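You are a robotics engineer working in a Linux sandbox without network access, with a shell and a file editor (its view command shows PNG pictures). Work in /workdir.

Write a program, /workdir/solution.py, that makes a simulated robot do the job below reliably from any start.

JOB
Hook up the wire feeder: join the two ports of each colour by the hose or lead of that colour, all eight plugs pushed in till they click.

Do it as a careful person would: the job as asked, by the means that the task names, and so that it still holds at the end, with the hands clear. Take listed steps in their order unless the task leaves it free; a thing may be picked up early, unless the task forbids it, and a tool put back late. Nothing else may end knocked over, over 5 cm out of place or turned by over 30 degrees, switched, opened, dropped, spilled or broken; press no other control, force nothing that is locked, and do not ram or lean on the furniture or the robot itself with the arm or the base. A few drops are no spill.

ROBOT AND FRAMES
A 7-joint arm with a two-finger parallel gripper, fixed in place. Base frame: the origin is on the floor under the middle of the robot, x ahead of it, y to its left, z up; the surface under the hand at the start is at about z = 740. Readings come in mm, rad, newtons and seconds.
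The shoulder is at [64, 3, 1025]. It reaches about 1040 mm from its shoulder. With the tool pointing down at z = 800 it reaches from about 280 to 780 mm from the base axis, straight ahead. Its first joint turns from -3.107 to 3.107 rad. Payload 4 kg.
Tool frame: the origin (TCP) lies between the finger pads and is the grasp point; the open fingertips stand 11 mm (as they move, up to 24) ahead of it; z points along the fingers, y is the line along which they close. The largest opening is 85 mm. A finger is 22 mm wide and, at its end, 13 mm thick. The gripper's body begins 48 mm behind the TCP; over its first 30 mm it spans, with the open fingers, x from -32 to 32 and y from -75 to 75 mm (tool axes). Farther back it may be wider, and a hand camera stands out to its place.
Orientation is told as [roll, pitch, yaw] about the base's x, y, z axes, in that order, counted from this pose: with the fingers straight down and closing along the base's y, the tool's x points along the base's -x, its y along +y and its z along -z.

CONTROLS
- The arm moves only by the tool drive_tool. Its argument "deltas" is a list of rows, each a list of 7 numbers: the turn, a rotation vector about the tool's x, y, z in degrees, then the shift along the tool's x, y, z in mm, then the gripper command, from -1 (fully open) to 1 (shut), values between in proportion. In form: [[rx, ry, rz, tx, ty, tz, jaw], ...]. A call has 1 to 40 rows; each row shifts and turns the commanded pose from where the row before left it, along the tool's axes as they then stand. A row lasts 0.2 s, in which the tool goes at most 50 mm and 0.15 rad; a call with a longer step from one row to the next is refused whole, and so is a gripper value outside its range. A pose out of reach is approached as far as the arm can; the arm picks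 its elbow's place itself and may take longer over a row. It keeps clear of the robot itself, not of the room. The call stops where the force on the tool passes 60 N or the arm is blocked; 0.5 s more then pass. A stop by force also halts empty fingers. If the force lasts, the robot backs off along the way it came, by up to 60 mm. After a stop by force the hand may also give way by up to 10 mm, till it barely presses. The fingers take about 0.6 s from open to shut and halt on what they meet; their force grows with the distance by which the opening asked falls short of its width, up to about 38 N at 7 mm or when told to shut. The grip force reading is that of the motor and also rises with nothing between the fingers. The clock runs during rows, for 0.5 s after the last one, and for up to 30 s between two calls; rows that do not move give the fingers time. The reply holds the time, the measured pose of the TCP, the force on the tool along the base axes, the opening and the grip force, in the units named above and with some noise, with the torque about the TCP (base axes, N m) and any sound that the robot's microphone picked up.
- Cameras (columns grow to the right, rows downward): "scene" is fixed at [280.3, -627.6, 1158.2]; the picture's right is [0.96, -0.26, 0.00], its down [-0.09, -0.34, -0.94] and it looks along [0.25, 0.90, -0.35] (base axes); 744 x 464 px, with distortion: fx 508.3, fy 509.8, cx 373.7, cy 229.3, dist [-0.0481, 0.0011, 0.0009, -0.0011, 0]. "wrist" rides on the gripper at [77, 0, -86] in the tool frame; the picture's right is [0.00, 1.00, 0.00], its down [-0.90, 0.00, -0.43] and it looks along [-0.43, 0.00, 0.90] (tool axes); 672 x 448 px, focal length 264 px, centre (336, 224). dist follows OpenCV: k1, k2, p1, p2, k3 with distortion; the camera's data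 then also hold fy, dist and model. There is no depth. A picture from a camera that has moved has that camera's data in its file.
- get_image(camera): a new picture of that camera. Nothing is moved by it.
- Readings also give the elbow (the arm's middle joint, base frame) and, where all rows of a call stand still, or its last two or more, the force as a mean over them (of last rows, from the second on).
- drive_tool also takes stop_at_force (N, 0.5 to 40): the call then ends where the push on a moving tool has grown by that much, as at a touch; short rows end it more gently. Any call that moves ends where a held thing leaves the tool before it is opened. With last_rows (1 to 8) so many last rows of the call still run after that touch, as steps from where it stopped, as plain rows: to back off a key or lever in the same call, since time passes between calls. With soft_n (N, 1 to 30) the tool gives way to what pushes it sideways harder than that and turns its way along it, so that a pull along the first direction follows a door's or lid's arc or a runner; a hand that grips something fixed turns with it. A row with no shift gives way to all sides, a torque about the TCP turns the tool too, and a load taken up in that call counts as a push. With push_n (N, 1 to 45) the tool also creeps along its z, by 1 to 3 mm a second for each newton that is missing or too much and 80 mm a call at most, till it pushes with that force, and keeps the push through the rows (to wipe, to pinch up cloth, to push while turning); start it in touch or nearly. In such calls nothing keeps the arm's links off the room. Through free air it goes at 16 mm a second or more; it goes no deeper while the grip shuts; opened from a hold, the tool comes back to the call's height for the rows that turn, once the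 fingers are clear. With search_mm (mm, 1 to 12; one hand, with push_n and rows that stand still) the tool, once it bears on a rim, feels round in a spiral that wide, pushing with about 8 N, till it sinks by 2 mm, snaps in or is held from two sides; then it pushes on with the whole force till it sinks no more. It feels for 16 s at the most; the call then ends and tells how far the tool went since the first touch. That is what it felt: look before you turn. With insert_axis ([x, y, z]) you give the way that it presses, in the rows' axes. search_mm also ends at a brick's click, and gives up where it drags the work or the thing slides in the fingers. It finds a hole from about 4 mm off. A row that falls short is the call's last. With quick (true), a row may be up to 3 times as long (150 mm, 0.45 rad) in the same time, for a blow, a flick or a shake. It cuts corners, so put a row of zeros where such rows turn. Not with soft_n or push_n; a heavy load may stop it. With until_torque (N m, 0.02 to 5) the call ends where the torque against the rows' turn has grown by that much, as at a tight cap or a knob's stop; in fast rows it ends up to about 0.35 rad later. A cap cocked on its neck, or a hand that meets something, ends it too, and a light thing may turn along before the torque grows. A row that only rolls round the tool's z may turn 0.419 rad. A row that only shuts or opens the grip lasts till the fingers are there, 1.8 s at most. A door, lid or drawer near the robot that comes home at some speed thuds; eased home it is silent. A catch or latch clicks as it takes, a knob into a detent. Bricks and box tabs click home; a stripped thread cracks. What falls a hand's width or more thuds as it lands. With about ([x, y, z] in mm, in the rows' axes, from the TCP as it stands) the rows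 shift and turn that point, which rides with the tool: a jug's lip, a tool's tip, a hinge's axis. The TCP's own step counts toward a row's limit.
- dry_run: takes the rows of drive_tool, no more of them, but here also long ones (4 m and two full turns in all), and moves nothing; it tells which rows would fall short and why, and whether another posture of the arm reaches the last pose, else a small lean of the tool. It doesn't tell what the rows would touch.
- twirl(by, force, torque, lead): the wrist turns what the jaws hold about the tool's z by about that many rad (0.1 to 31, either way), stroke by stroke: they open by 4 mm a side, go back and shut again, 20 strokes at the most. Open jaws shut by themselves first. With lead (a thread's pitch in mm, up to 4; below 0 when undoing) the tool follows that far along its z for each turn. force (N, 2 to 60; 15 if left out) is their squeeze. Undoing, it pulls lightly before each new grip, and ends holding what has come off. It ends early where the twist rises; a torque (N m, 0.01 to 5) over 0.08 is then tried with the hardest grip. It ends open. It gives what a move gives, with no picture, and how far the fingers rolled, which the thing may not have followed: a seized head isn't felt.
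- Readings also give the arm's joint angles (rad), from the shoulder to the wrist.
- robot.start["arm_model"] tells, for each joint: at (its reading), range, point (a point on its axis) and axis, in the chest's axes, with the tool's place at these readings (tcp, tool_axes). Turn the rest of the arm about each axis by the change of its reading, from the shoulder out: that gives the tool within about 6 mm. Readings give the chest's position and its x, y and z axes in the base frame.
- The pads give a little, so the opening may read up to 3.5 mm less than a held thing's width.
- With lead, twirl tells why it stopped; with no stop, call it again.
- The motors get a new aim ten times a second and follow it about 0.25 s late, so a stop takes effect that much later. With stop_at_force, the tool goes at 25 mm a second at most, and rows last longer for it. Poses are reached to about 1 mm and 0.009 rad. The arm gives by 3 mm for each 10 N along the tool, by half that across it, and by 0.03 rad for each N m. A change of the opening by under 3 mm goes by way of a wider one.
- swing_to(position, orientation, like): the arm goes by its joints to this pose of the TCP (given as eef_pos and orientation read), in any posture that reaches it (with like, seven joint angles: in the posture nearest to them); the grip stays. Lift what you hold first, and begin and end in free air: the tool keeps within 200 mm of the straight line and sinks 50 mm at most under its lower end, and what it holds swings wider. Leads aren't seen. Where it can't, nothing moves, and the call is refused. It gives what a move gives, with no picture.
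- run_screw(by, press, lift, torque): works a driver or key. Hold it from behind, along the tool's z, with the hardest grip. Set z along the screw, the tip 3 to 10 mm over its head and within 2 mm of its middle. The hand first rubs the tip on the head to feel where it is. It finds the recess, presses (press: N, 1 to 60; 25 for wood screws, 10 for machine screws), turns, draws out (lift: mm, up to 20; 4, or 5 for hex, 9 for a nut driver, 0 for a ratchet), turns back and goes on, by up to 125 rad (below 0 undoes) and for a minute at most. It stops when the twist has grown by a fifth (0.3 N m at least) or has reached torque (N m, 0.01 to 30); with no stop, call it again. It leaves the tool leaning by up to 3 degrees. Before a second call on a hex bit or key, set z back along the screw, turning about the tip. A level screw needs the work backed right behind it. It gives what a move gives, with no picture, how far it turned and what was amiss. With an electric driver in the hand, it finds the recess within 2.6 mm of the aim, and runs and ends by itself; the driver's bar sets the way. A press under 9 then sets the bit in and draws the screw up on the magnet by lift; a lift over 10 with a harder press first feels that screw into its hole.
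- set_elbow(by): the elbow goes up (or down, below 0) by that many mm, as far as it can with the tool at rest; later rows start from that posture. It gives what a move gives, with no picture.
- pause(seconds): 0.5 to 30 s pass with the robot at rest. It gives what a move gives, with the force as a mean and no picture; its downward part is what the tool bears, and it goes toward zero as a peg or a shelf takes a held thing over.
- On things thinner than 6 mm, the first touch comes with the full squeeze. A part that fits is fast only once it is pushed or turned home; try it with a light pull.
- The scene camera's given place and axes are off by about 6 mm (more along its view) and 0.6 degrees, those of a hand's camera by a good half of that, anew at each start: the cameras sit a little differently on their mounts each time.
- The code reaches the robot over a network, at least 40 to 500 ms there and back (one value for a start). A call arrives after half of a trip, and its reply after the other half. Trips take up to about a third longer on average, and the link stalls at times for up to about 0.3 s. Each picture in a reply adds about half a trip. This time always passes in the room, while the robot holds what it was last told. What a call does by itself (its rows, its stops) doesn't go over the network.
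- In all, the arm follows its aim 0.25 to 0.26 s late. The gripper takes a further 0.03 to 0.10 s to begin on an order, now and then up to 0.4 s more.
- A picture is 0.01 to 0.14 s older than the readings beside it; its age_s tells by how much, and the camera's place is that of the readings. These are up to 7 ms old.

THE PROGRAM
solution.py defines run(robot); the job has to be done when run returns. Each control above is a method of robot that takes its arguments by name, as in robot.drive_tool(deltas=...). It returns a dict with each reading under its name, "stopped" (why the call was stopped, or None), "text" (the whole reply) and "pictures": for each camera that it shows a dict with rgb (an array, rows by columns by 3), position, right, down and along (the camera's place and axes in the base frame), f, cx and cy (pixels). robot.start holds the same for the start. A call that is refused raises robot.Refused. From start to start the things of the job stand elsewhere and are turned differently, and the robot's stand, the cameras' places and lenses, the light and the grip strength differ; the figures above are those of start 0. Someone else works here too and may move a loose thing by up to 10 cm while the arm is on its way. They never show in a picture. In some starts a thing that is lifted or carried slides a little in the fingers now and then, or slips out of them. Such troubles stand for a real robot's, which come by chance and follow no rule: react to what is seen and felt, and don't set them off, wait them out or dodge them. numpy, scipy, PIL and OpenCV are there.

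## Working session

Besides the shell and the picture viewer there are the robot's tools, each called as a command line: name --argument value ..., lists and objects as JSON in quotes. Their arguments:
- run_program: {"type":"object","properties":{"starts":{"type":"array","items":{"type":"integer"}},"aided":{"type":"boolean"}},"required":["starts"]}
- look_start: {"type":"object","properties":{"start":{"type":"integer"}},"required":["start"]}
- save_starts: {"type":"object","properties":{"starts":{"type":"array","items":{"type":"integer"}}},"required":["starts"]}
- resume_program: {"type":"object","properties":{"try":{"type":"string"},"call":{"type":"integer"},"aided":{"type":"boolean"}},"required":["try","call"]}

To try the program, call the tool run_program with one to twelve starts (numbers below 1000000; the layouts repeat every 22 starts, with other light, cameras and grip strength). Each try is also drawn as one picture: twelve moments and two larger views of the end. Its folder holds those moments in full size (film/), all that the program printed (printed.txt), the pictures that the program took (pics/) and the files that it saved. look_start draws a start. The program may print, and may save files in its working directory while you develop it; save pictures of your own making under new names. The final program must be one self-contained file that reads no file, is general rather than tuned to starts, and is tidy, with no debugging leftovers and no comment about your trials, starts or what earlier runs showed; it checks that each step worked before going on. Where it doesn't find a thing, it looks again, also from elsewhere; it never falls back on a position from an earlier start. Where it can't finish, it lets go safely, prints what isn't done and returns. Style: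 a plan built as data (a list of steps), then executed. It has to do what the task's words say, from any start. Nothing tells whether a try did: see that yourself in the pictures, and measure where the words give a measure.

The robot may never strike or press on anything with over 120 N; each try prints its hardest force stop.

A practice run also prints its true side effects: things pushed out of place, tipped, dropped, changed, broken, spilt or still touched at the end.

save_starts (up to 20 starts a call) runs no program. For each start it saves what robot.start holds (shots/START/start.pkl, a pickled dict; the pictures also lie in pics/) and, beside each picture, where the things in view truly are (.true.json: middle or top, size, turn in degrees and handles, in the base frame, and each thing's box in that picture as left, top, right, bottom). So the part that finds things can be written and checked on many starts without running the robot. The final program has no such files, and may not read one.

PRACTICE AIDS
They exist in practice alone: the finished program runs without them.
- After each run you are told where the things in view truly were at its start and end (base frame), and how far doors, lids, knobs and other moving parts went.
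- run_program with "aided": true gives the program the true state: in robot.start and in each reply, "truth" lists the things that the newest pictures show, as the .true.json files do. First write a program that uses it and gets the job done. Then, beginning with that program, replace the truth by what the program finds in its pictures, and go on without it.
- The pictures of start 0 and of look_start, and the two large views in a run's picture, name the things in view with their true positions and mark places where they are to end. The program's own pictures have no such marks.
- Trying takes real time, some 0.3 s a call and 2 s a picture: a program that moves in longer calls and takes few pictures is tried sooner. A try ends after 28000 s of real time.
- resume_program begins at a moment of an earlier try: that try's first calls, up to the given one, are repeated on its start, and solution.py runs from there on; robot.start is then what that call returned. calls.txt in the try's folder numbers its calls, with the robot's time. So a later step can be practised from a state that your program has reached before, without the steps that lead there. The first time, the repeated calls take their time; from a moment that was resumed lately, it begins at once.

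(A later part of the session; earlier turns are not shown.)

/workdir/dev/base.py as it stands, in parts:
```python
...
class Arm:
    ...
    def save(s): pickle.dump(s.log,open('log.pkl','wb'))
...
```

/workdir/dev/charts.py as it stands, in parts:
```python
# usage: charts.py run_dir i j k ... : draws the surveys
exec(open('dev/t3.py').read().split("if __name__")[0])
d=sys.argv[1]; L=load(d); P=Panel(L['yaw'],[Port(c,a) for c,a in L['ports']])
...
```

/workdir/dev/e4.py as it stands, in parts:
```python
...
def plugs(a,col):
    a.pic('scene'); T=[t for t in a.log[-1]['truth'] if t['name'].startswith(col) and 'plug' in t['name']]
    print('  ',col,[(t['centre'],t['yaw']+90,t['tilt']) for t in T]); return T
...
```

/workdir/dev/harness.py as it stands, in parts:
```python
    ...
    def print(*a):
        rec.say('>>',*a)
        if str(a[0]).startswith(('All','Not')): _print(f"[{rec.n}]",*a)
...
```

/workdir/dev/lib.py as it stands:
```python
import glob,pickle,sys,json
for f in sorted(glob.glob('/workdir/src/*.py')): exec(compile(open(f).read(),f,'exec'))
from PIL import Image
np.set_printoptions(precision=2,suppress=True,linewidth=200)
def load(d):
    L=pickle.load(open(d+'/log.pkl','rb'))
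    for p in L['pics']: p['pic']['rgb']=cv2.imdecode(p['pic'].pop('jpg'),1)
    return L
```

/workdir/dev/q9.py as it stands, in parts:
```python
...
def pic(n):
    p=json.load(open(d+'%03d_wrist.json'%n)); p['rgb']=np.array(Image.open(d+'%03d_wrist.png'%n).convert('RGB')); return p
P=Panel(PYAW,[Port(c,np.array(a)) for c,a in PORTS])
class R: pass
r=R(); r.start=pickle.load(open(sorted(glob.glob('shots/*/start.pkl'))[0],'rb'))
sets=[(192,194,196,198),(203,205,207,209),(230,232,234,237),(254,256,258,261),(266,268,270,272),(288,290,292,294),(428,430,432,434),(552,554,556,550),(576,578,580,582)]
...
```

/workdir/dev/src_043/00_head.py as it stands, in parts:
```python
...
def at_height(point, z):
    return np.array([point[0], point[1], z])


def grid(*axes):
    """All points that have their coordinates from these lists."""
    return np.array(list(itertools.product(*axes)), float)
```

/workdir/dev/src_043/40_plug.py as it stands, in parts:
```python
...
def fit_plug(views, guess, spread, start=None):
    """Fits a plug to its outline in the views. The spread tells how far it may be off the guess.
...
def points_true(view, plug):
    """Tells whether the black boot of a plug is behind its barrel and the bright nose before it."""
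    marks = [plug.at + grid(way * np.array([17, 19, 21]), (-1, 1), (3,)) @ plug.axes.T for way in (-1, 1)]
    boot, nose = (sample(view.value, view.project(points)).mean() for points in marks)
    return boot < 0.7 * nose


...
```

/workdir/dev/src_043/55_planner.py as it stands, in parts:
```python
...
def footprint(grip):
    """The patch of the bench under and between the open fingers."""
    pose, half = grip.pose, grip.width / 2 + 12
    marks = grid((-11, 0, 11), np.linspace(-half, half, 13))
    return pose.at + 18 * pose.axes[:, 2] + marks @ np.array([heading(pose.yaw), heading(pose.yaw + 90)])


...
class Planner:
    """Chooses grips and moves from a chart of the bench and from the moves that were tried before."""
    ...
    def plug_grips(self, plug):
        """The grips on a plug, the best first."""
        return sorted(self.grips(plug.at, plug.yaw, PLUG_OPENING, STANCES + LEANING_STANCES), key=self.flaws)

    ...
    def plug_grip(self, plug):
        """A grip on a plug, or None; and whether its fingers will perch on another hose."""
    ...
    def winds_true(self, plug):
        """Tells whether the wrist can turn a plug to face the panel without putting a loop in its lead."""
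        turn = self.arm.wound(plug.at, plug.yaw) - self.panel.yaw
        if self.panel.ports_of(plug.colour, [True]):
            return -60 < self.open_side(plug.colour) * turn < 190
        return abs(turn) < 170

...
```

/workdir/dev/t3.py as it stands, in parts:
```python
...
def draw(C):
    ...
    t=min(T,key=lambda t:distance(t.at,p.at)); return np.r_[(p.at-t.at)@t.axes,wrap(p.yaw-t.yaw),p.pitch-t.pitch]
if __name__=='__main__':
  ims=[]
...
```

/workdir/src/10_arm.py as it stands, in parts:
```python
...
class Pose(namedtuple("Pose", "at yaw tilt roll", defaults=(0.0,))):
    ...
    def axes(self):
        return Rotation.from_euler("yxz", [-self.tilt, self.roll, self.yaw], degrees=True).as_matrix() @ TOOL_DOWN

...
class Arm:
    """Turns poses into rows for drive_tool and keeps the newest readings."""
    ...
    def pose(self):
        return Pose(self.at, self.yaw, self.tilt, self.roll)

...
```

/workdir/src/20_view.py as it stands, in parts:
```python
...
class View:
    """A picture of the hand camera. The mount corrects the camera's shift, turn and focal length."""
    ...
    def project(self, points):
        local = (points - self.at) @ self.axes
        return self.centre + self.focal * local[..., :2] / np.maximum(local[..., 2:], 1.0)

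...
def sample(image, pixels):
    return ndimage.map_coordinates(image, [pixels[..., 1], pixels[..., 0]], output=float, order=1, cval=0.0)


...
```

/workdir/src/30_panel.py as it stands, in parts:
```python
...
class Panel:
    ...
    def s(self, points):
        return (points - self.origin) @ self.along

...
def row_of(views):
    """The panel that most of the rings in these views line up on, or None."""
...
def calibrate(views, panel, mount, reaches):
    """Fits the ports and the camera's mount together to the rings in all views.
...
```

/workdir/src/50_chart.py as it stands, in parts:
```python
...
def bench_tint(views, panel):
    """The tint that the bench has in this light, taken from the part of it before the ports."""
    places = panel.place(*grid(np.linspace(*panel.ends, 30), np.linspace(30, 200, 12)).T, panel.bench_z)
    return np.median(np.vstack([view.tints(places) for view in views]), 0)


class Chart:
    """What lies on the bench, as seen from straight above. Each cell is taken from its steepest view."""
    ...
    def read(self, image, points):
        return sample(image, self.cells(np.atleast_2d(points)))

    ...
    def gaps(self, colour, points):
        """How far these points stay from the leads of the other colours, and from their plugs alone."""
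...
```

View /workdir/v/m.png

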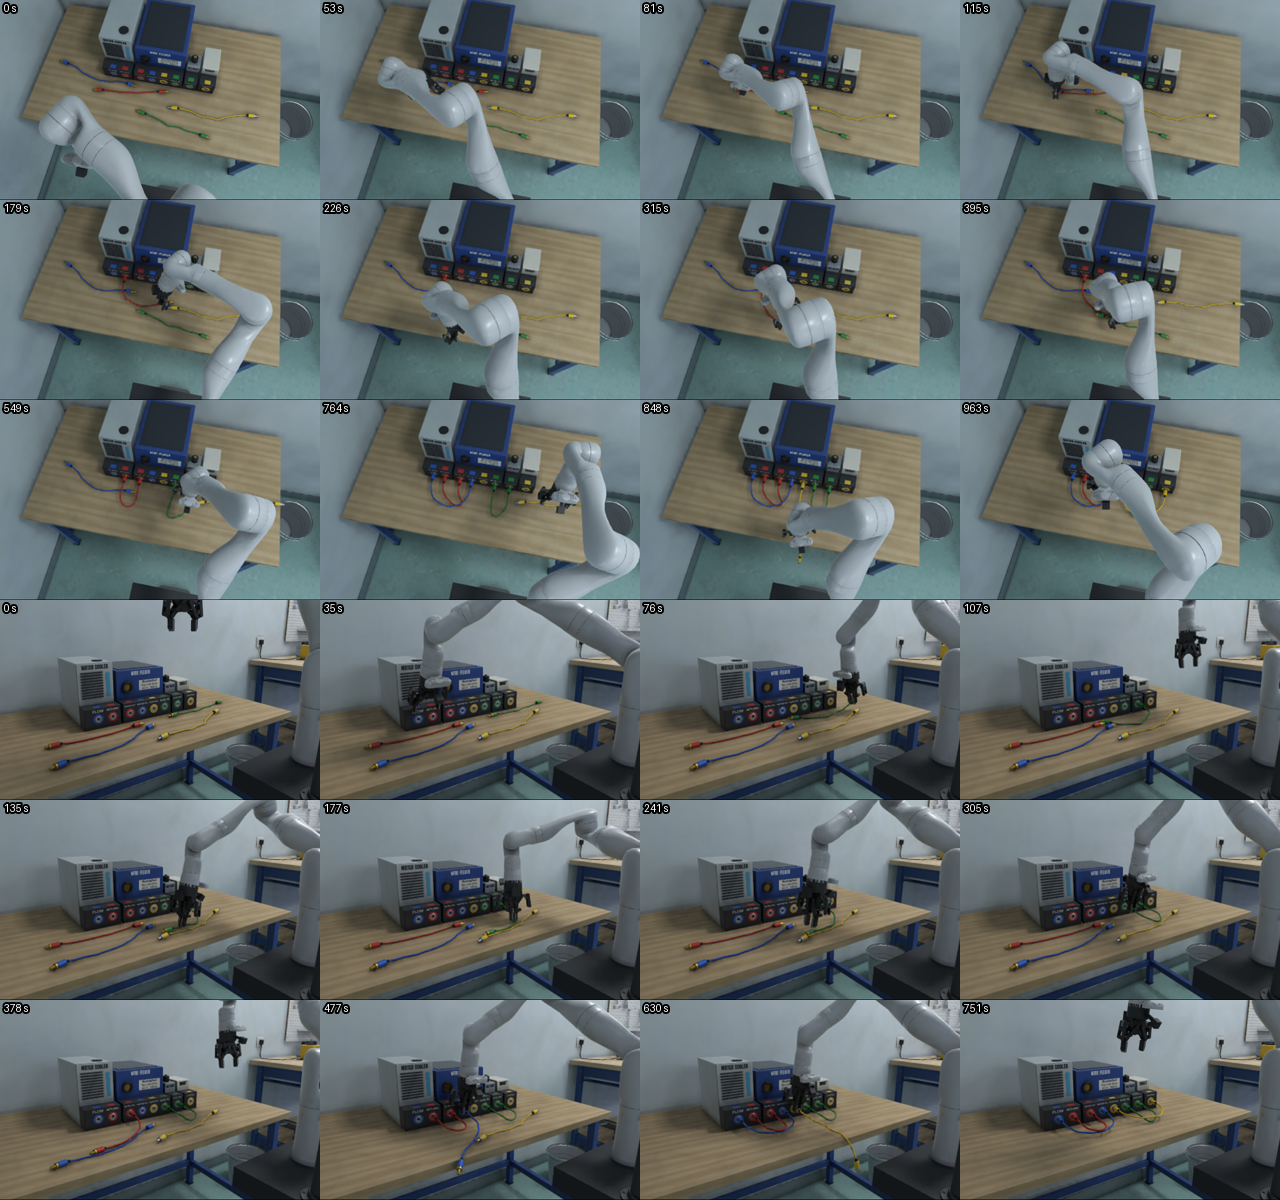

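```bash
cd /workdir && cat > dev/q19.py <<'E'
exec(open('dev/t3.py').read().split("if __name__")[0])
d='runs/047_start390600/pics/'
N=[int(f[-13:-10]) for f in sorted(glob.glob(d+'*wrist.png'))][1:]
def pic(n):
    p=json.load(open(d+'%03d_wrist.json'%n)); p['rgb']=np.array(Image.open(d+'%03d_wrist.png'%n).convert('RGB')); return p
V=[View(pic(n),np.zeros(7),85) for n in N if n<=23]; P=row_of(V); m=np.zeros(7)
for re in ((9.,5.),(7.,4.,2.5)): P,m,mis=calibrate(V,row_of(V) or P,m,re)
P.bench_tint=bench_tint(V,P); P.ports[6].taken=True
class R: pass
r=R(); r.start=pickle.load(open(sorted(glob.glob('shots/*/start.pkl'))[0],'rb'))
sd=lambda a:(round(float(P.s(a)),1),round(float(P.d(a)),1),round(float(a[2]),1))
ims=[]
for a,b in ((121,123),(136,139),(168,170),(208,210)):
    i=N.index(a); C=Chart(P,[View(pic(n),m,85) for n in N[i-4:i]]); pl=Planner(Arm(r),C,[]); plug=C.plugs['red'][0]
    g=pl.plug_grip(plug); print('chart',sd(plug.at),round(plug.yaw,1),g[0] and (g[0].width,g[0].pose.tilt),g[1],pl.winds_true(plug))
    v=[View(pic(a),m,28),View(pic(b),m,28)]
    plug,sh=fit_plug(v[:1],plug,np.array([8.,8,1,12,4])); guess,start=plug._replace(at=at_height(plug.at,C.z),pitch=0.0),[0,0,plug.at[2]-C.z,0,0]
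    plug,sh=fit_plug(v,guess,np.array([8.,8,4,12,8]),start); g=pl.plug_grip(plug)
    marks=[plug.at+grid(way*np.array([17,19,21]),(-1,1),(3,))@plug.axes.T for way in(-1,1)]
    print('  fit',sd(plug.at),round(plug.yaw,1),round(plug.pitch,1),round(sh,2),g[0] and (g[0].width,g[0].pose.tilt),g[1],points_true(v[1],plug),[round(sample(v[1].value,v[1].project(x)).mean()) for x in marks],pl.winds_true(plug),[round(C.gaps('red',footprint(x))[1],1) for x in pl.plug_grips(plug) if x.width<=28])
    if a in(121,208): ims+= [v[1].rgb[60:350,186:486], np.ascontiguousarray(draw(C)[0:290,380:680])]
Image.fromarray(np.hstack(ims)).save('v/m.png')
E
python3 dev/q19.py
```

```text
chart (-5.5, 243.8, 749.2) 246.0 (58.0, 12.0) False True
  fit (-5.2, 243.7, 748.8) 244.8 -1.1 1.0 None True True [47, 195] True []
chart (-5.2, 243.5, 749.2) 246.0 (58.0, 12.0) False True
  fit (-5.7, 244.0, 748.4) 245.0 -0.7 1.0 None True True [45, 187] True []
chart (-6.0, 244.0, 749.2) 246.0 (58.0, 12.0) False True
  fit (-5.2, 243.8, 749.0) 244.7 -1.2 0.98 None True True [48, 198] True []
chart (-47.3, 183.3, 749.2) 258.0 (28.0, 12.0) True True
  fit (-48.8, 183.7, 749.0) 259.5 -1.4 1.0 (28.0, 12.0) True True [43, 187] True [56.3, 55.9, 56.4, 56.3, 55.8, 56.3, 56.3, 55.8, 56.3, 55.1, 55.1, 55.1]
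```

View /workdir/v/m.png

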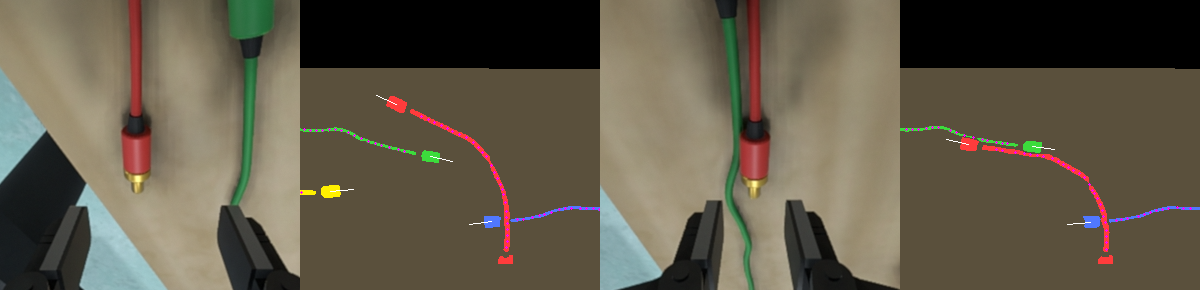

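run_program --starts '[234030,910806,811958,638310,712053,472727,983073,775386,256359,265085]'

```text
start 234030: the program ran to its end; ended at 617 s after 295 calls; force stops 0; side effects: none; picture: runs/048_start234030/film.png
truly, at the start (base frame, mm): red water hose middle [347.0, 406.0, 744.0]; red hose plug middle [227.0, 516.0, 749.0], turned 49.0 degrees; red hose plug middle [473.0, 303.0, 749.0], turned -131.0 degrees; blue water hose middle [251.0, 271.0, 744.0]; blue hose plug middle [100.0, 391.0, 749.0], turned 57.0 degrees; blue hose plug middle [421.0, 179.0, 749.0], turned -124.0 degrees; green gas hose middle [643.0, 120.0, 744.0]; green hose plug middle [522.0, 230.0, 749.0], turned 49.0 degrees; green hose plug middle [768.0, 18.0, 749.0], turned -131.0 degrees; yellow control lead middle [446.0, 40.0, 744.0]; yellow plug middle [334.0, 197.0, 749.0], turned 40.0 degrees; yellow plug middle [583.0, -97.0, 749.0], turned -140.0 degrees
truly, at the end (base frame, mm): red water hose middle [369.0, 334.0, 773.0]; red hose plug middle [405.0, 426.0, 780.0], turned -45.0 degrees; red hose plug middle [460.0, 371.0, 780.0], turned -45.0 degrees; blue water hose middle [362.0, 331.0, 767.0]; blue hose plug middle [362.0, 468.0, 780.0], turned -45.0 degrees; blue hose plug middle [500.0, 330.0, 780.0], turned -46.0 degrees; green gas hose middle [543.0, 160.0, 768.0]; green hose plug middle [583.0, 248.0, 780.0], turned -46.0 degrees; green hose plug middle [635.0, 196.0, 780.0], turned -45.0 degrees; yellow control lead middle [549.0, 147.0, 771.0]; yellow plug middle [542.0, 288.0, 780.0], turned -44.0 degrees; yellow plug middle [691.0, 140.0, 780.0], turned -46.0 degrees
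All eight plugs are in.

start 910806: the program ran to its end; ended at 602 s after 293 calls; force stops 0; side effects: none; picture: runs/048_start910806/film.png
truly, at the start (base frame, mm): red water hose middle [362.0, 264.0, 744.0]; red hose plug middle [299.0, 414.0, 749.0], turned 24.0 degrees; red hose plug middle [433.0, 118.0, 749.0], turned -156.0 degrees; blue water hose middle [212.0, 324.0, 744.0]; blue hose plug middle [89.0, 473.0, 749.0], turned 45.0 degrees; blue hose plug middle [359.0, 198.0, 749.0], turned -136.0 degrees; green gas hose middle [709.0, 124.0, 744.0]; green hose plug middle [578.0, 221.0, 749.0], turned 55.0 degrees; green hose plug middle [844.0, 35.0, 749.0], turned -125.0 degrees; yellow control lead middle [614.0, 172.0, 746.0]; yellow plug middle [451.0, 278.0, 749.0], turned 62.0 degrees; yellow plug middle [792.0, 99.0, 749.0], turned -118.0 degrees
truly, at the end (base frame, mm): red water hose middle [369.0, 334.0, 772.0]; red hose plug middle [405.0, 426.0, 780.0], turned -45.0 degrees; red hose plug middle [460.0, 371.0, 780.0], turned -44.0 degrees; blue water hose middle [363.0, 331.0, 767.0]; blue hose plug middle [362.0, 468.0, 780.0], turned -45.0 degrees; blue hose plug middle [500.0, 330.0, 780.0], turned -46.0 degrees; green gas hose middle [543.0, 159.0, 769.0]; green hose plug middle [583.0, 248.0, 780.0], turned -45.0 degrees; green hose plug middle [635.0, 196.0, 780.0], turned -45.0 degrees; yellow control lead middle [552.0, 146.0, 770.0]; yellow plug middle [542.0, 288.0, 780.0], turned -44.0 degrees; yellow plug middle [691.0, 140.0, 780.0], turned -46.0 degrees
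All eight plugs are in.

start 811958: the program ran to its end; ended at 603 s after 302 calls; force stops 0; side effects: none; picture: runs/048_start811958/film.png
truly, at the start (base frame, mm): red water hose middle [553.0, 362.0, 744.0]; red hose plug middle [540.0, 524.0, 749.0], turned 6.0 degrees; red hose plug middle [576.0, 201.0, 749.0], turned -174.0 degrees; blue water hose middle [473.0, 448.0, 744.0]; blue hose plug middle [465.0, 641.0, 749.0], turned 7.0 degrees; blue hose plug middle [513.0, 259.0, 749.0], turned -173.0 degrees; green gas hose middle [498.0, 108.0, 744.0]; green hose plug middle [454.0, 265.0, 749.0], turned 17.0 degrees; green hose plug middle [550.0, -46.0, 749.0], turned -163.0 degrees; yellow control lead middle [498.0, -62.0, 744.0]; yellow plug middle [469.0, 129.0, 749.0], turned 14.0 degrees; yellow plug middle [559.0, -246.0, 749.0], turned -167.0 degrees
truly, at the end (base frame, mm): red water hose middle [547.0, 324.0, 771.0]; red hose plug middle [638.0, 365.0, 780.0], turned -90.0 degrees; red hose plug middle [638.0, 287.0, 780.0], turned -90.0 degrees; blue water hose middle [541.0, 327.0, 768.0]; blue hose plug middle [638.0, 425.0, 780.0], turned -90.0 degrees; blue hose plug middle [637.0, 229.0, 780.0], turned -91.0 degrees; green gas hose middle [547.0, 80.0, 768.0]; green hose plug middle [637.0, 113.0, 780.0], turned -91.0 degrees; green hose plug middle [637.0, 40.0, 780.0], turned -90.0 degrees; yellow control lead middle [542.0, 65.0, 771.0]; yellow plug middle [637.0, 170.0, 780.0], turned -89.0 degrees; yellow plug middle [637.0, -40.0, 780.0], turned -91.0 degrees
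All eight plugs are in.

start 638310: the program ran to its end; ended at 910 s after 438 calls; force stops 0; side effects: none; picture: runs/048_start638310/film.png
truly, at the start (base frame, mm): red water hose middle [593.0, 437.0, 744.0]; red hose plug middle [576.0, 598.0, 749.0], turned 8.0 degrees; red hose plug middle [620.0, 276.0, 749.0], turned -172.0 degrees; blue water hose middle [502.0, 466.0, 744.0]; blue hose plug middle [489.0, 659.0, 749.0], turned 9.0 degrees; blue hose plug middle [547.0, 278.0, 749.0], turned -171.0 degrees; green gas hose middle [628.0, -33.0, 744.0]; green hose plug middle [625.0, 129.0, 749.0], turned 2.0 degrees; green hose plug middle [639.0, -196.0, 749.0], turned -178.0 degrees; yellow control lead middle [430.0, -36.0, 744.0]; yellow plug middle [461.0, 155.0, 749.0], turned -5.0 degrees; yellow plug middle [430.0, -229.0, 749.0], turned 175.0 degrees
truly, at the end (base frame, mm): red water hose middle [547.0, 326.0, 775.0]; red hose plug middle [637.0, 365.0, 780.0], turned -91.0 degrees; red hose plug middle [637.0, 287.0, 780.0], turned -89.0 degrees; blue water hose middle [541.0, 327.0, 768.0]; blue hose plug middle [638.0, 425.0, 780.0], turned -90.0 degrees; blue hose plug middle [637.0, 229.0, 780.0], turned -91.0 degrees; green gas hose middle [547.0, 79.0, 767.0]; green hose plug middle [637.0, 113.0, 780.0], turned -91.0 degrees; green hose plug middle [637.0, 40.0, 780.0], turned -90.0 degrees; yellow control lead middle [542.0, 65.0, 770.0]; yellow plug middle [637.0, 170.0, 780.0], turned -89.0 degrees; yellow plug middle [637.0, -40.0, 780.0], turned -91.0 degrees
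connect: the red lead does not come to lie where its plug can be gripped
All eight plugs are in.

start 712053: the program ran to its end; ended at 581 s after 271 calls; force stops 0; side effects: none; picture: runs/048_start712053/film.png
truly, at the start (base frame, mm): red water hose middle [508.0, 311.0, 744.0]; red hose plug middle [546.0, 469.0, 749.0], turned -12.0 degrees; red hose plug middle [481.0, 151.0, 749.0], turned 168.0 degrees; blue water hose middle [389.0, 362.0, 744.0]; blue hose plug middle [398.0, 555.0, 749.0], turned 2.0 degrees; blue hose plug middle [413.0, 171.0, 749.0], turned -178.0 degrees; green gas hose middle [593.0, -37.0, 746.0]; green hose plug middle [552.0, 121.0, 749.0], turned 19.0 degrees; green hose plug middle [640.0, -193.0, 749.0], turned -167.0 degrees; yellow control lead middle [590.0, -95.0, 744.0]; yellow plug middle [625.0, 94.0, 749.0], turned -5.0 degrees; yellow plug middle [592.0, -287.0, 749.0], turned 176.0 degrees
truly, at the end (base frame, mm): red water hose middle [547.0, 325.0, 770.0]; red hose plug middle [637.0, 365.0, 780.0], turned -90.0 degrees; red hose plug middle [637.0, 286.0, 780.0], turned -90.0 degrees; blue water hose middle [541.0, 327.0, 766.0]; blue hose plug middle [638.0, 425.0, 780.0], turned -90.0 degrees; blue hose plug middle [637.0, 229.0, 780.0], turned -91.0 degrees; green gas hose middle [546.0, 79.0, 772.0]; green hose plug middle [637.0, 113.0, 780.0], turned -90.0 degrees; green hose plug middle [638.0, 40.0, 780.0], turned -90.0 degrees; yellow control lead middle [543.0, 65.0, 765.0]; yellow plug middle [637.0, 171.0, 779.0], turned -90.0 degrees; yellow plug middle [637.0, -40.0, 780.0], turned -90.0 degrees
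All eight plugs are in.

start 472727: the program ran to its end; ended at 662 s after 298 calls; force stops 0; side effects: none; picture: runs/048_start472727/film.png
truly, at the start (base frame, mm): red water hose middle [581.0, 456.0, 744.0]; red hose plug middle [568.0, 618.0, 749.0], turned 6.0 degrees; red hose plug middle [603.0, 295.0, 749.0], turned -174.0 degrees; blue water hose middle [488.0, 470.0, 744.0]; blue hose plug middle [503.0, 663.0, 749.0], turned 0.0 degrees; blue hose plug middle [506.0, 278.0, 749.0], turned -180.0 degrees; green gas hose middle [563.0, 3.0, 744.0]; green hose plug middle [570.0, 166.0, 749.0], turned -1.0 degrees; green hose plug middle [565.0, -159.0, 749.0], turned 179.0 degrees; yellow control lead middle [493.0, -67.0, 744.0]; yellow plug middle [452.0, 121.0, 749.0], turned 17.0 degrees; yellow plug middle [564.0, -247.0, 749.0], turned -163.0 degrees
truly, at the end (base frame, mm): red water hose middle [547.0, 325.0, 770.0]; red hose plug middle [637.0, 365.0, 780.0], turned -90.0 degrees; red hose plug middle [637.0, 287.0, 779.0], turned -90.0 degrees; blue water hose middle [541.0, 327.0, 766.0]; blue hose plug middle [637.0, 425.0, 780.0], turned -90.0 degrees; blue hose plug middle [637.0, 229.0, 780.0], turned -90.0 degrees; green gas hose middle [547.0, 79.0, 769.0]; green hose plug middle [637.0, 113.0, 780.0], turned -90.0 degrees; green hose plug middle [637.0, 40.0, 780.0], turned -90.0 degrees; yellow control lead middle [542.0, 65.0, 772.0]; yellow plug middle [637.0, 171.0, 780.0], turned -89.0 degrees; yellow plug middle [637.0, -40.0, 780.0], turned -90.0 degrees
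connect: something is under the fingers beside the blue plug
All eight plugs are in.

start 983073: the program ran to its end; ended at 852 s after 381 calls; force stops 0; side effects: none; picture: runs/048_start983073/film.png
truly, at the start (base frame, mm): red water hose middle [599.0, 323.0, 744.0]; red hose plug middle [589.0, 485.0, 749.0], turned 5.0 degrees; red hose plug middle [618.0, 162.0, 749.0], turned -175.0 degrees; blue water hose middle [478.0, 398.0, 744.0]; blue hose plug middle [537.0, 583.0, 749.0], turned -13.0 degrees; blue hose plug middle [451.0, 207.0, 749.0], turned 167.0 degrees; green gas hose middle [601.0, -30.0, 744.0]; green hose plug middle [571.0, 130.0, 749.0], turned 12.0 degrees; green hose plug middle [639.0, -188.0, 749.0], turned -168.0 degrees; yellow control lead middle [486.0, -81.0, 744.0]; yellow plug middle [509.0, 110.0, 749.0], turned -2.0 degrees; yellow plug middle [496.0, -274.0, 749.0], turned 178.0 degrees
truly, at the end (base frame, mm): red water hose middle [547.0, 327.0, 772.0]; red hose plug middle [637.0, 365.0, 780.0], turned -91.0 degrees; red hose plug middle [637.0, 287.0, 780.0], turned -90.0 degrees; blue water hose middle [541.0, 327.0, 767.0]; blue hose plug middle [637.0, 425.0, 780.0], turned -90.0 degrees; blue hose plug middle [637.0, 229.0, 780.0], turned -91.0 degrees; green gas hose middle [551.0, 94.0, 773.0]; green hose plug middle [637.0, 113.0, 780.0], turned -90.0 degrees; green hose plug middle [637.0, 40.0, 780.0], turned -90.0 degrees; yellow control lead middle [542.0, 74.0, 773.0]; yellow plug middle [637.0, 170.0, 780.0], turned -89.0 degrees; yellow plug middle [637.0, -39.0, 780.0], turned -91.0 degrees
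connect: something is under the fingers beside the red plug
connect: something is under the fingers beside the red plug
connect: something is under the fingers beside the red plug
All eight plugs are in.

start 775386: the program ran to its end; ended at 932 s after 574 calls; force stops 0; side effects: hu yellow lead a on the floor; hu yellow lead b on the floor; picture: runs/048_start775386/film.png
truly, at the start (base frame, mm): red water hose middle [627.0, 450.0, 744.0]; red hose plug middle [666.0, 607.0, 749.0], turned -12.0 degrees; red hose plug middle [597.0, 290.0, 749.0], turned 168.0 degrees; blue water hose middle [510.0, 472.0, 744.0]; blue hose plug middle [521.0, 665.0, 749.0], turned 2.0 degrees; blue hose plug middle [533.0, 280.0, 749.0], turned -178.0 degrees; green gas hose middle [575.0, -5.0, 744.0]; green hose plug middle [571.0, 157.0, 749.0], turned 3.0 degrees; green hose plug middle [588.0, -168.0, 749.0], turned -177.0 degrees; yellow control lead middle [444.0, -7.0, 744.0]; yellow plug middle [502.0, 178.0, 749.0], turned -13.0 degrees; yellow plug middle [418.0, -198.0, 749.0], turned 167.0 degrees
truly, at the end (base frame, mm): red water hose middle [547.0, 325.0, 770.0]; red hose plug middle [637.0, 365.0, 780.0], turned -90.0 degrees; red hose plug middle [637.0, 287.0, 780.0], turned -90.0 degrees; blue water hose middle [540.0, 325.0, 772.0]; blue hose plug middle [637.0, 424.0, 780.0], turned -89.0 degrees; blue hose plug middle [637.0, 229.0, 780.0], turned -90.0 degrees; green gas hose middle [546.0, 80.0, 770.0]; green hose plug middle [637.0, 113.0, 780.0], turned -91.0 degrees; green hose plug middle [637.0, 40.0, 780.0], turned -90.0 degrees; yellow plug middle [244.0, -113.0, 9.0], turned 6.0 degrees
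connect: there is no place to take hold of the yellow lead
connect: there is no place to take hold of the yellow lead
connect: there is no place to take hold of the yellow lead
connect: there is no place to take hold of the yellow lead
connect: there is no place to take hold of the yellow lead
connect: there is no place to take hold of the yellow lead
connect: there is no place to take hold of the yellow lead
connect: there is no place to take hold of the yellow lead
connect: there is no place to take hold of the yellow lead
connect: there is no place to take hold of the yellow lead
connect: there is no place to take hold of the yellow lead
connect: there is no place to take hold of the yellow lead
connect: there is no place to take hold of the yellow lead
connect: there is no place to take hold of the yellow lead
connect: there is no place to take hold of the yellow lead
connect: there is no place to take hold of the yellow lead
connect: there is no place to take hold of the yellow lead
connect: there is no place to take hold of the yellow lead
Not done: a yellow port has no plug; a yellow port has no plug.

start 256359: the program ran to its end; ended at 646 s after 319 calls; force stops 0; side effects: none; picture: runs/048_start256359/film.png
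truly, at the start (base frame, mm): red water hose middle [602.0, 356.0, 744.0]; red hose plug middle [596.0, 518.0, 749.0], turned 4.0 degrees; red hose plug middle [618.0, 194.0, 749.0], turned -176.0 degrees; blue water hose middle [457.0, 348.0, 744.0]; blue hose plug middle [476.0, 541.0, 749.0], turned -1.0 degrees; blue hose plug middle [471.0, 156.0, 749.0], turned 179.0 degrees; green gas hose middle [597.0, -48.0, 744.0]; green hose plug middle [619.0, 113.0, 749.0], turned -6.0 degrees; green hose plug middle [583.0, -210.0, 749.0], turned 174.0 degrees; yellow control lead middle [514.0, 24.0, 744.0]; yellow plug middle [549.0, 214.0, 749.0], turned -5.0 degrees; yellow plug middle [512.0, -169.0, 749.0], turned 174.0 degrees
truly, at the end (base frame, mm): red water hose middle [547.0, 325.0, 771.0]; red hose plug middle [638.0, 365.0, 780.0], turned -90.0 degrees; red hose plug middle [638.0, 287.0, 780.0], turned -90.0 degrees; blue water hose middle [541.0, 326.0, 766.0]; blue hose plug middle [638.0, 425.0, 780.0], turned -90.0 degrees; blue hose plug middle [638.0, 229.0, 780.0], turned -90.0 degrees; green gas hose middle [547.0, 79.0, 767.0]; green hose plug middle [637.0, 113.0, 780.0], turned -92.0 degrees; green hose plug middle [637.0, 40.0, 780.0], turned -90.0 degrees; yellow control lead middle [542.0, 65.0, 770.0]; yellow plug middle [637.0, 170.0, 780.0], turned -89.0 degrees; yellow plug middle [637.0, -40.0, 780.0], turned -91.0 degrees
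All eight plugs are in.

start 265085: the program ran to its end; ended at 803 s after 414 calls; force stops 0; side effects: none; picture: runs/048_start265085/film.png
truly, at the start (base frame, mm): red water hose middle [572.0, 444.0, 744.0]; red hose plug middle [617.0, 600.0, 749.0], turned -14.0 degrees; red hose plug middle [536.0, 285.0, 749.0], turned 166.0 degrees; blue water hose middle [404.0, 374.0, 744.0]; blue hose plug middle [436.0, 565.0, 749.0], turned -5.0 degrees; blue hose plug middle [405.0, 181.0, 749.0], turned 175.0 degrees; green gas hose middle [537.0, -53.0, 744.0]; green hose plug middle [564.0, 107.0, 749.0], turned -8.0 degrees; green hose plug middle [519.0, -215.0, 749.0], turned 172.0 degrees; yellow control lead middle [430.0, -37.0, 744.0]; yellow plug middle [485.0, 148.0, 749.0], turned -12.0 degrees; yellow plug middle [406.0, -229.0, 749.0], turned 168.0 degrees
truly, at the end (base frame, mm): red water hose middle [497.0, 325.0, 771.0]; red hose plug middle [588.0, 365.0, 780.0], turned -90.0 degrees; red hose plug middle [588.0, 287.0, 780.0], turned -90.0 degrees; blue water hose middle [491.0, 327.0, 766.0]; blue hose plug middle [588.0, 425.0, 780.0], turned -90.0 degrees; blue hose plug middle [588.0, 229.0, 780.0], turned -90.0 degrees; green gas hose middle [497.0, 78.0, 767.0]; green hose plug middle [588.0, 113.0, 780.0], turned -90.0 degrees; green hose plug middle [587.0, 40.0, 780.0], turned -90.0 degrees; yellow control lead middle [492.0, 65.0, 771.0]; yellow plug middle [587.0, 170.0, 780.0], turned -89.0 degrees; yellow plug middle [587.0, -40.0, 780.0], turned -90.0 degrees
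connect: there is no place to take hold of the yellow lead
connect: there is no place to take hold of the yellow lead
connect: there is no place to take hold of the yellow lead
connect: there is no place to take hold of the yellow lead
connect: there is no place to take hold of the yellow lead
connect: there is no place to take hold of the yellow lead
connect: something is under the fingers beside the blue plug
All eight plugs are in.
```

```bash
cd /workdir && ls runs/048_start775386/ && cat runs/048_start775386/printed.txt && wc -l runs/048_start775386/calls.txt && ls runs/048_start775386/pics | wc -l && wc -l src/*.py solution.py && cmp solution.py dev/final_047.py && echo same
```

```text
calls.txt
film
film.png
pics
printed.txt
solution.py
connect: there is no place to take hold of the yellow lead
connect: there is no place to take hold of the yellow lead
connect: there is no place to take hold of the yellow lead
connect: there is no place to take hold of the yellow lead
connect: there is no place to take hold of the yellow lead
connect: there is no place to take hold of the yellow lead
connect: there is no place to take hold of the yellow lead
connect: there is no place to take hold of the yellow lead
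connect: there is no place to take hold of the yellow lead
connect: there is no place to take hold of the yellow lead
connect: there is no place to take hold of the yellow lead
connect: there is no place to take hold of the yellow lead
connect: there is no place to take hold of the yellow lead
connect: there is no place to take hold of the yellow lead
connect: there is no place to take hold of the yellow lead
connect: there is no place to take hold of the yellow lead
connect: there is no place to take hold of the yellow lead
connect: there is no place to take hold of the yellow lead
Not done: a yellow port has no plug; a yellow port has no plug.
574 runs/048_start775386/calls.txt
446
    67 src/00_head.py
   193 src/10_arm.py
    83 src/20_view.py
   152 src/30_panel.py
    99 src/40_plug.py
   181 src/50_chart.py
   338 src/55_planner.py
   480 src/60_job.py
    50 src/70_plan.py
  1643 solution.py
  3286 total
same
```

View /workdir/runs/048_start775386/film.png

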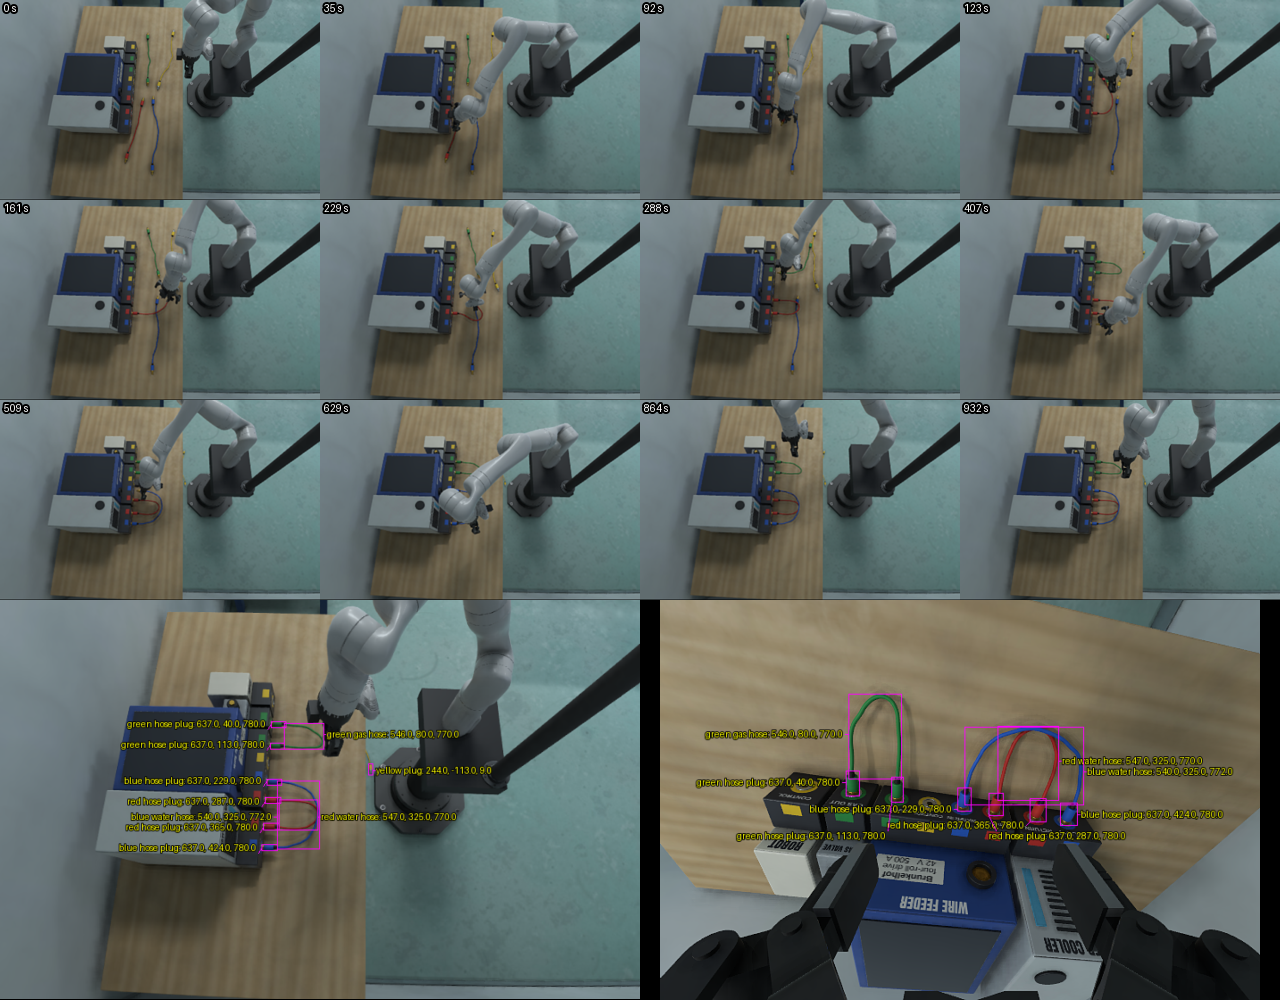

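```bash
cd /workdir && ls runs/048_start775386/film && python3 - <<'E'
from PIL import Image
import glob
fs=sorted(glob.glob('runs/048_start775386/film/*'))
print([ (f.split('/')[-1], Image.open(f).size) for f in fs][:14])
E
sed -n 1,12p runs/048_start775386/calls.txt | cut -c1-200
```

```text
00_0s.png
01_35s.png
02_92s.png
03_123s.png
04_161s.png
05_229s.png
06_288s.png
07_407s.png
08_509s.png
09_629s.png
10_864s.png
11_932s.png
[('00_0s.png', (640, 400)), ('01_35s.png', (640, 400)), ('02_92s.png', (640, 400)), ('03_123s.png', (640, 400)), ('04_161s.png', (640, 400)), ('05_229s.png', (640, 400)), ('06_288s.png', (640, 400)), ('07_407s.png', (640, 400)), ('08_509s.png', (640, 400)), ('09_629s.png', (640, 400)), ('10_864s.png', (640, 400)), ('11_932s.png', (640, 400))]
1 4.1 s swing_to
2 16.5 s swing_to
3 17.9 s drive_tool
4 18.0 s get_image
5 20.7 s drive_tool
6 20.8 s get_image
7 22.9 s drive_tool
8 23.0 s get_image
9 25.1 s drive_tool
10 25.2 s get_image
11 28.9 s drive_tool
12 29.0 s get_image
```

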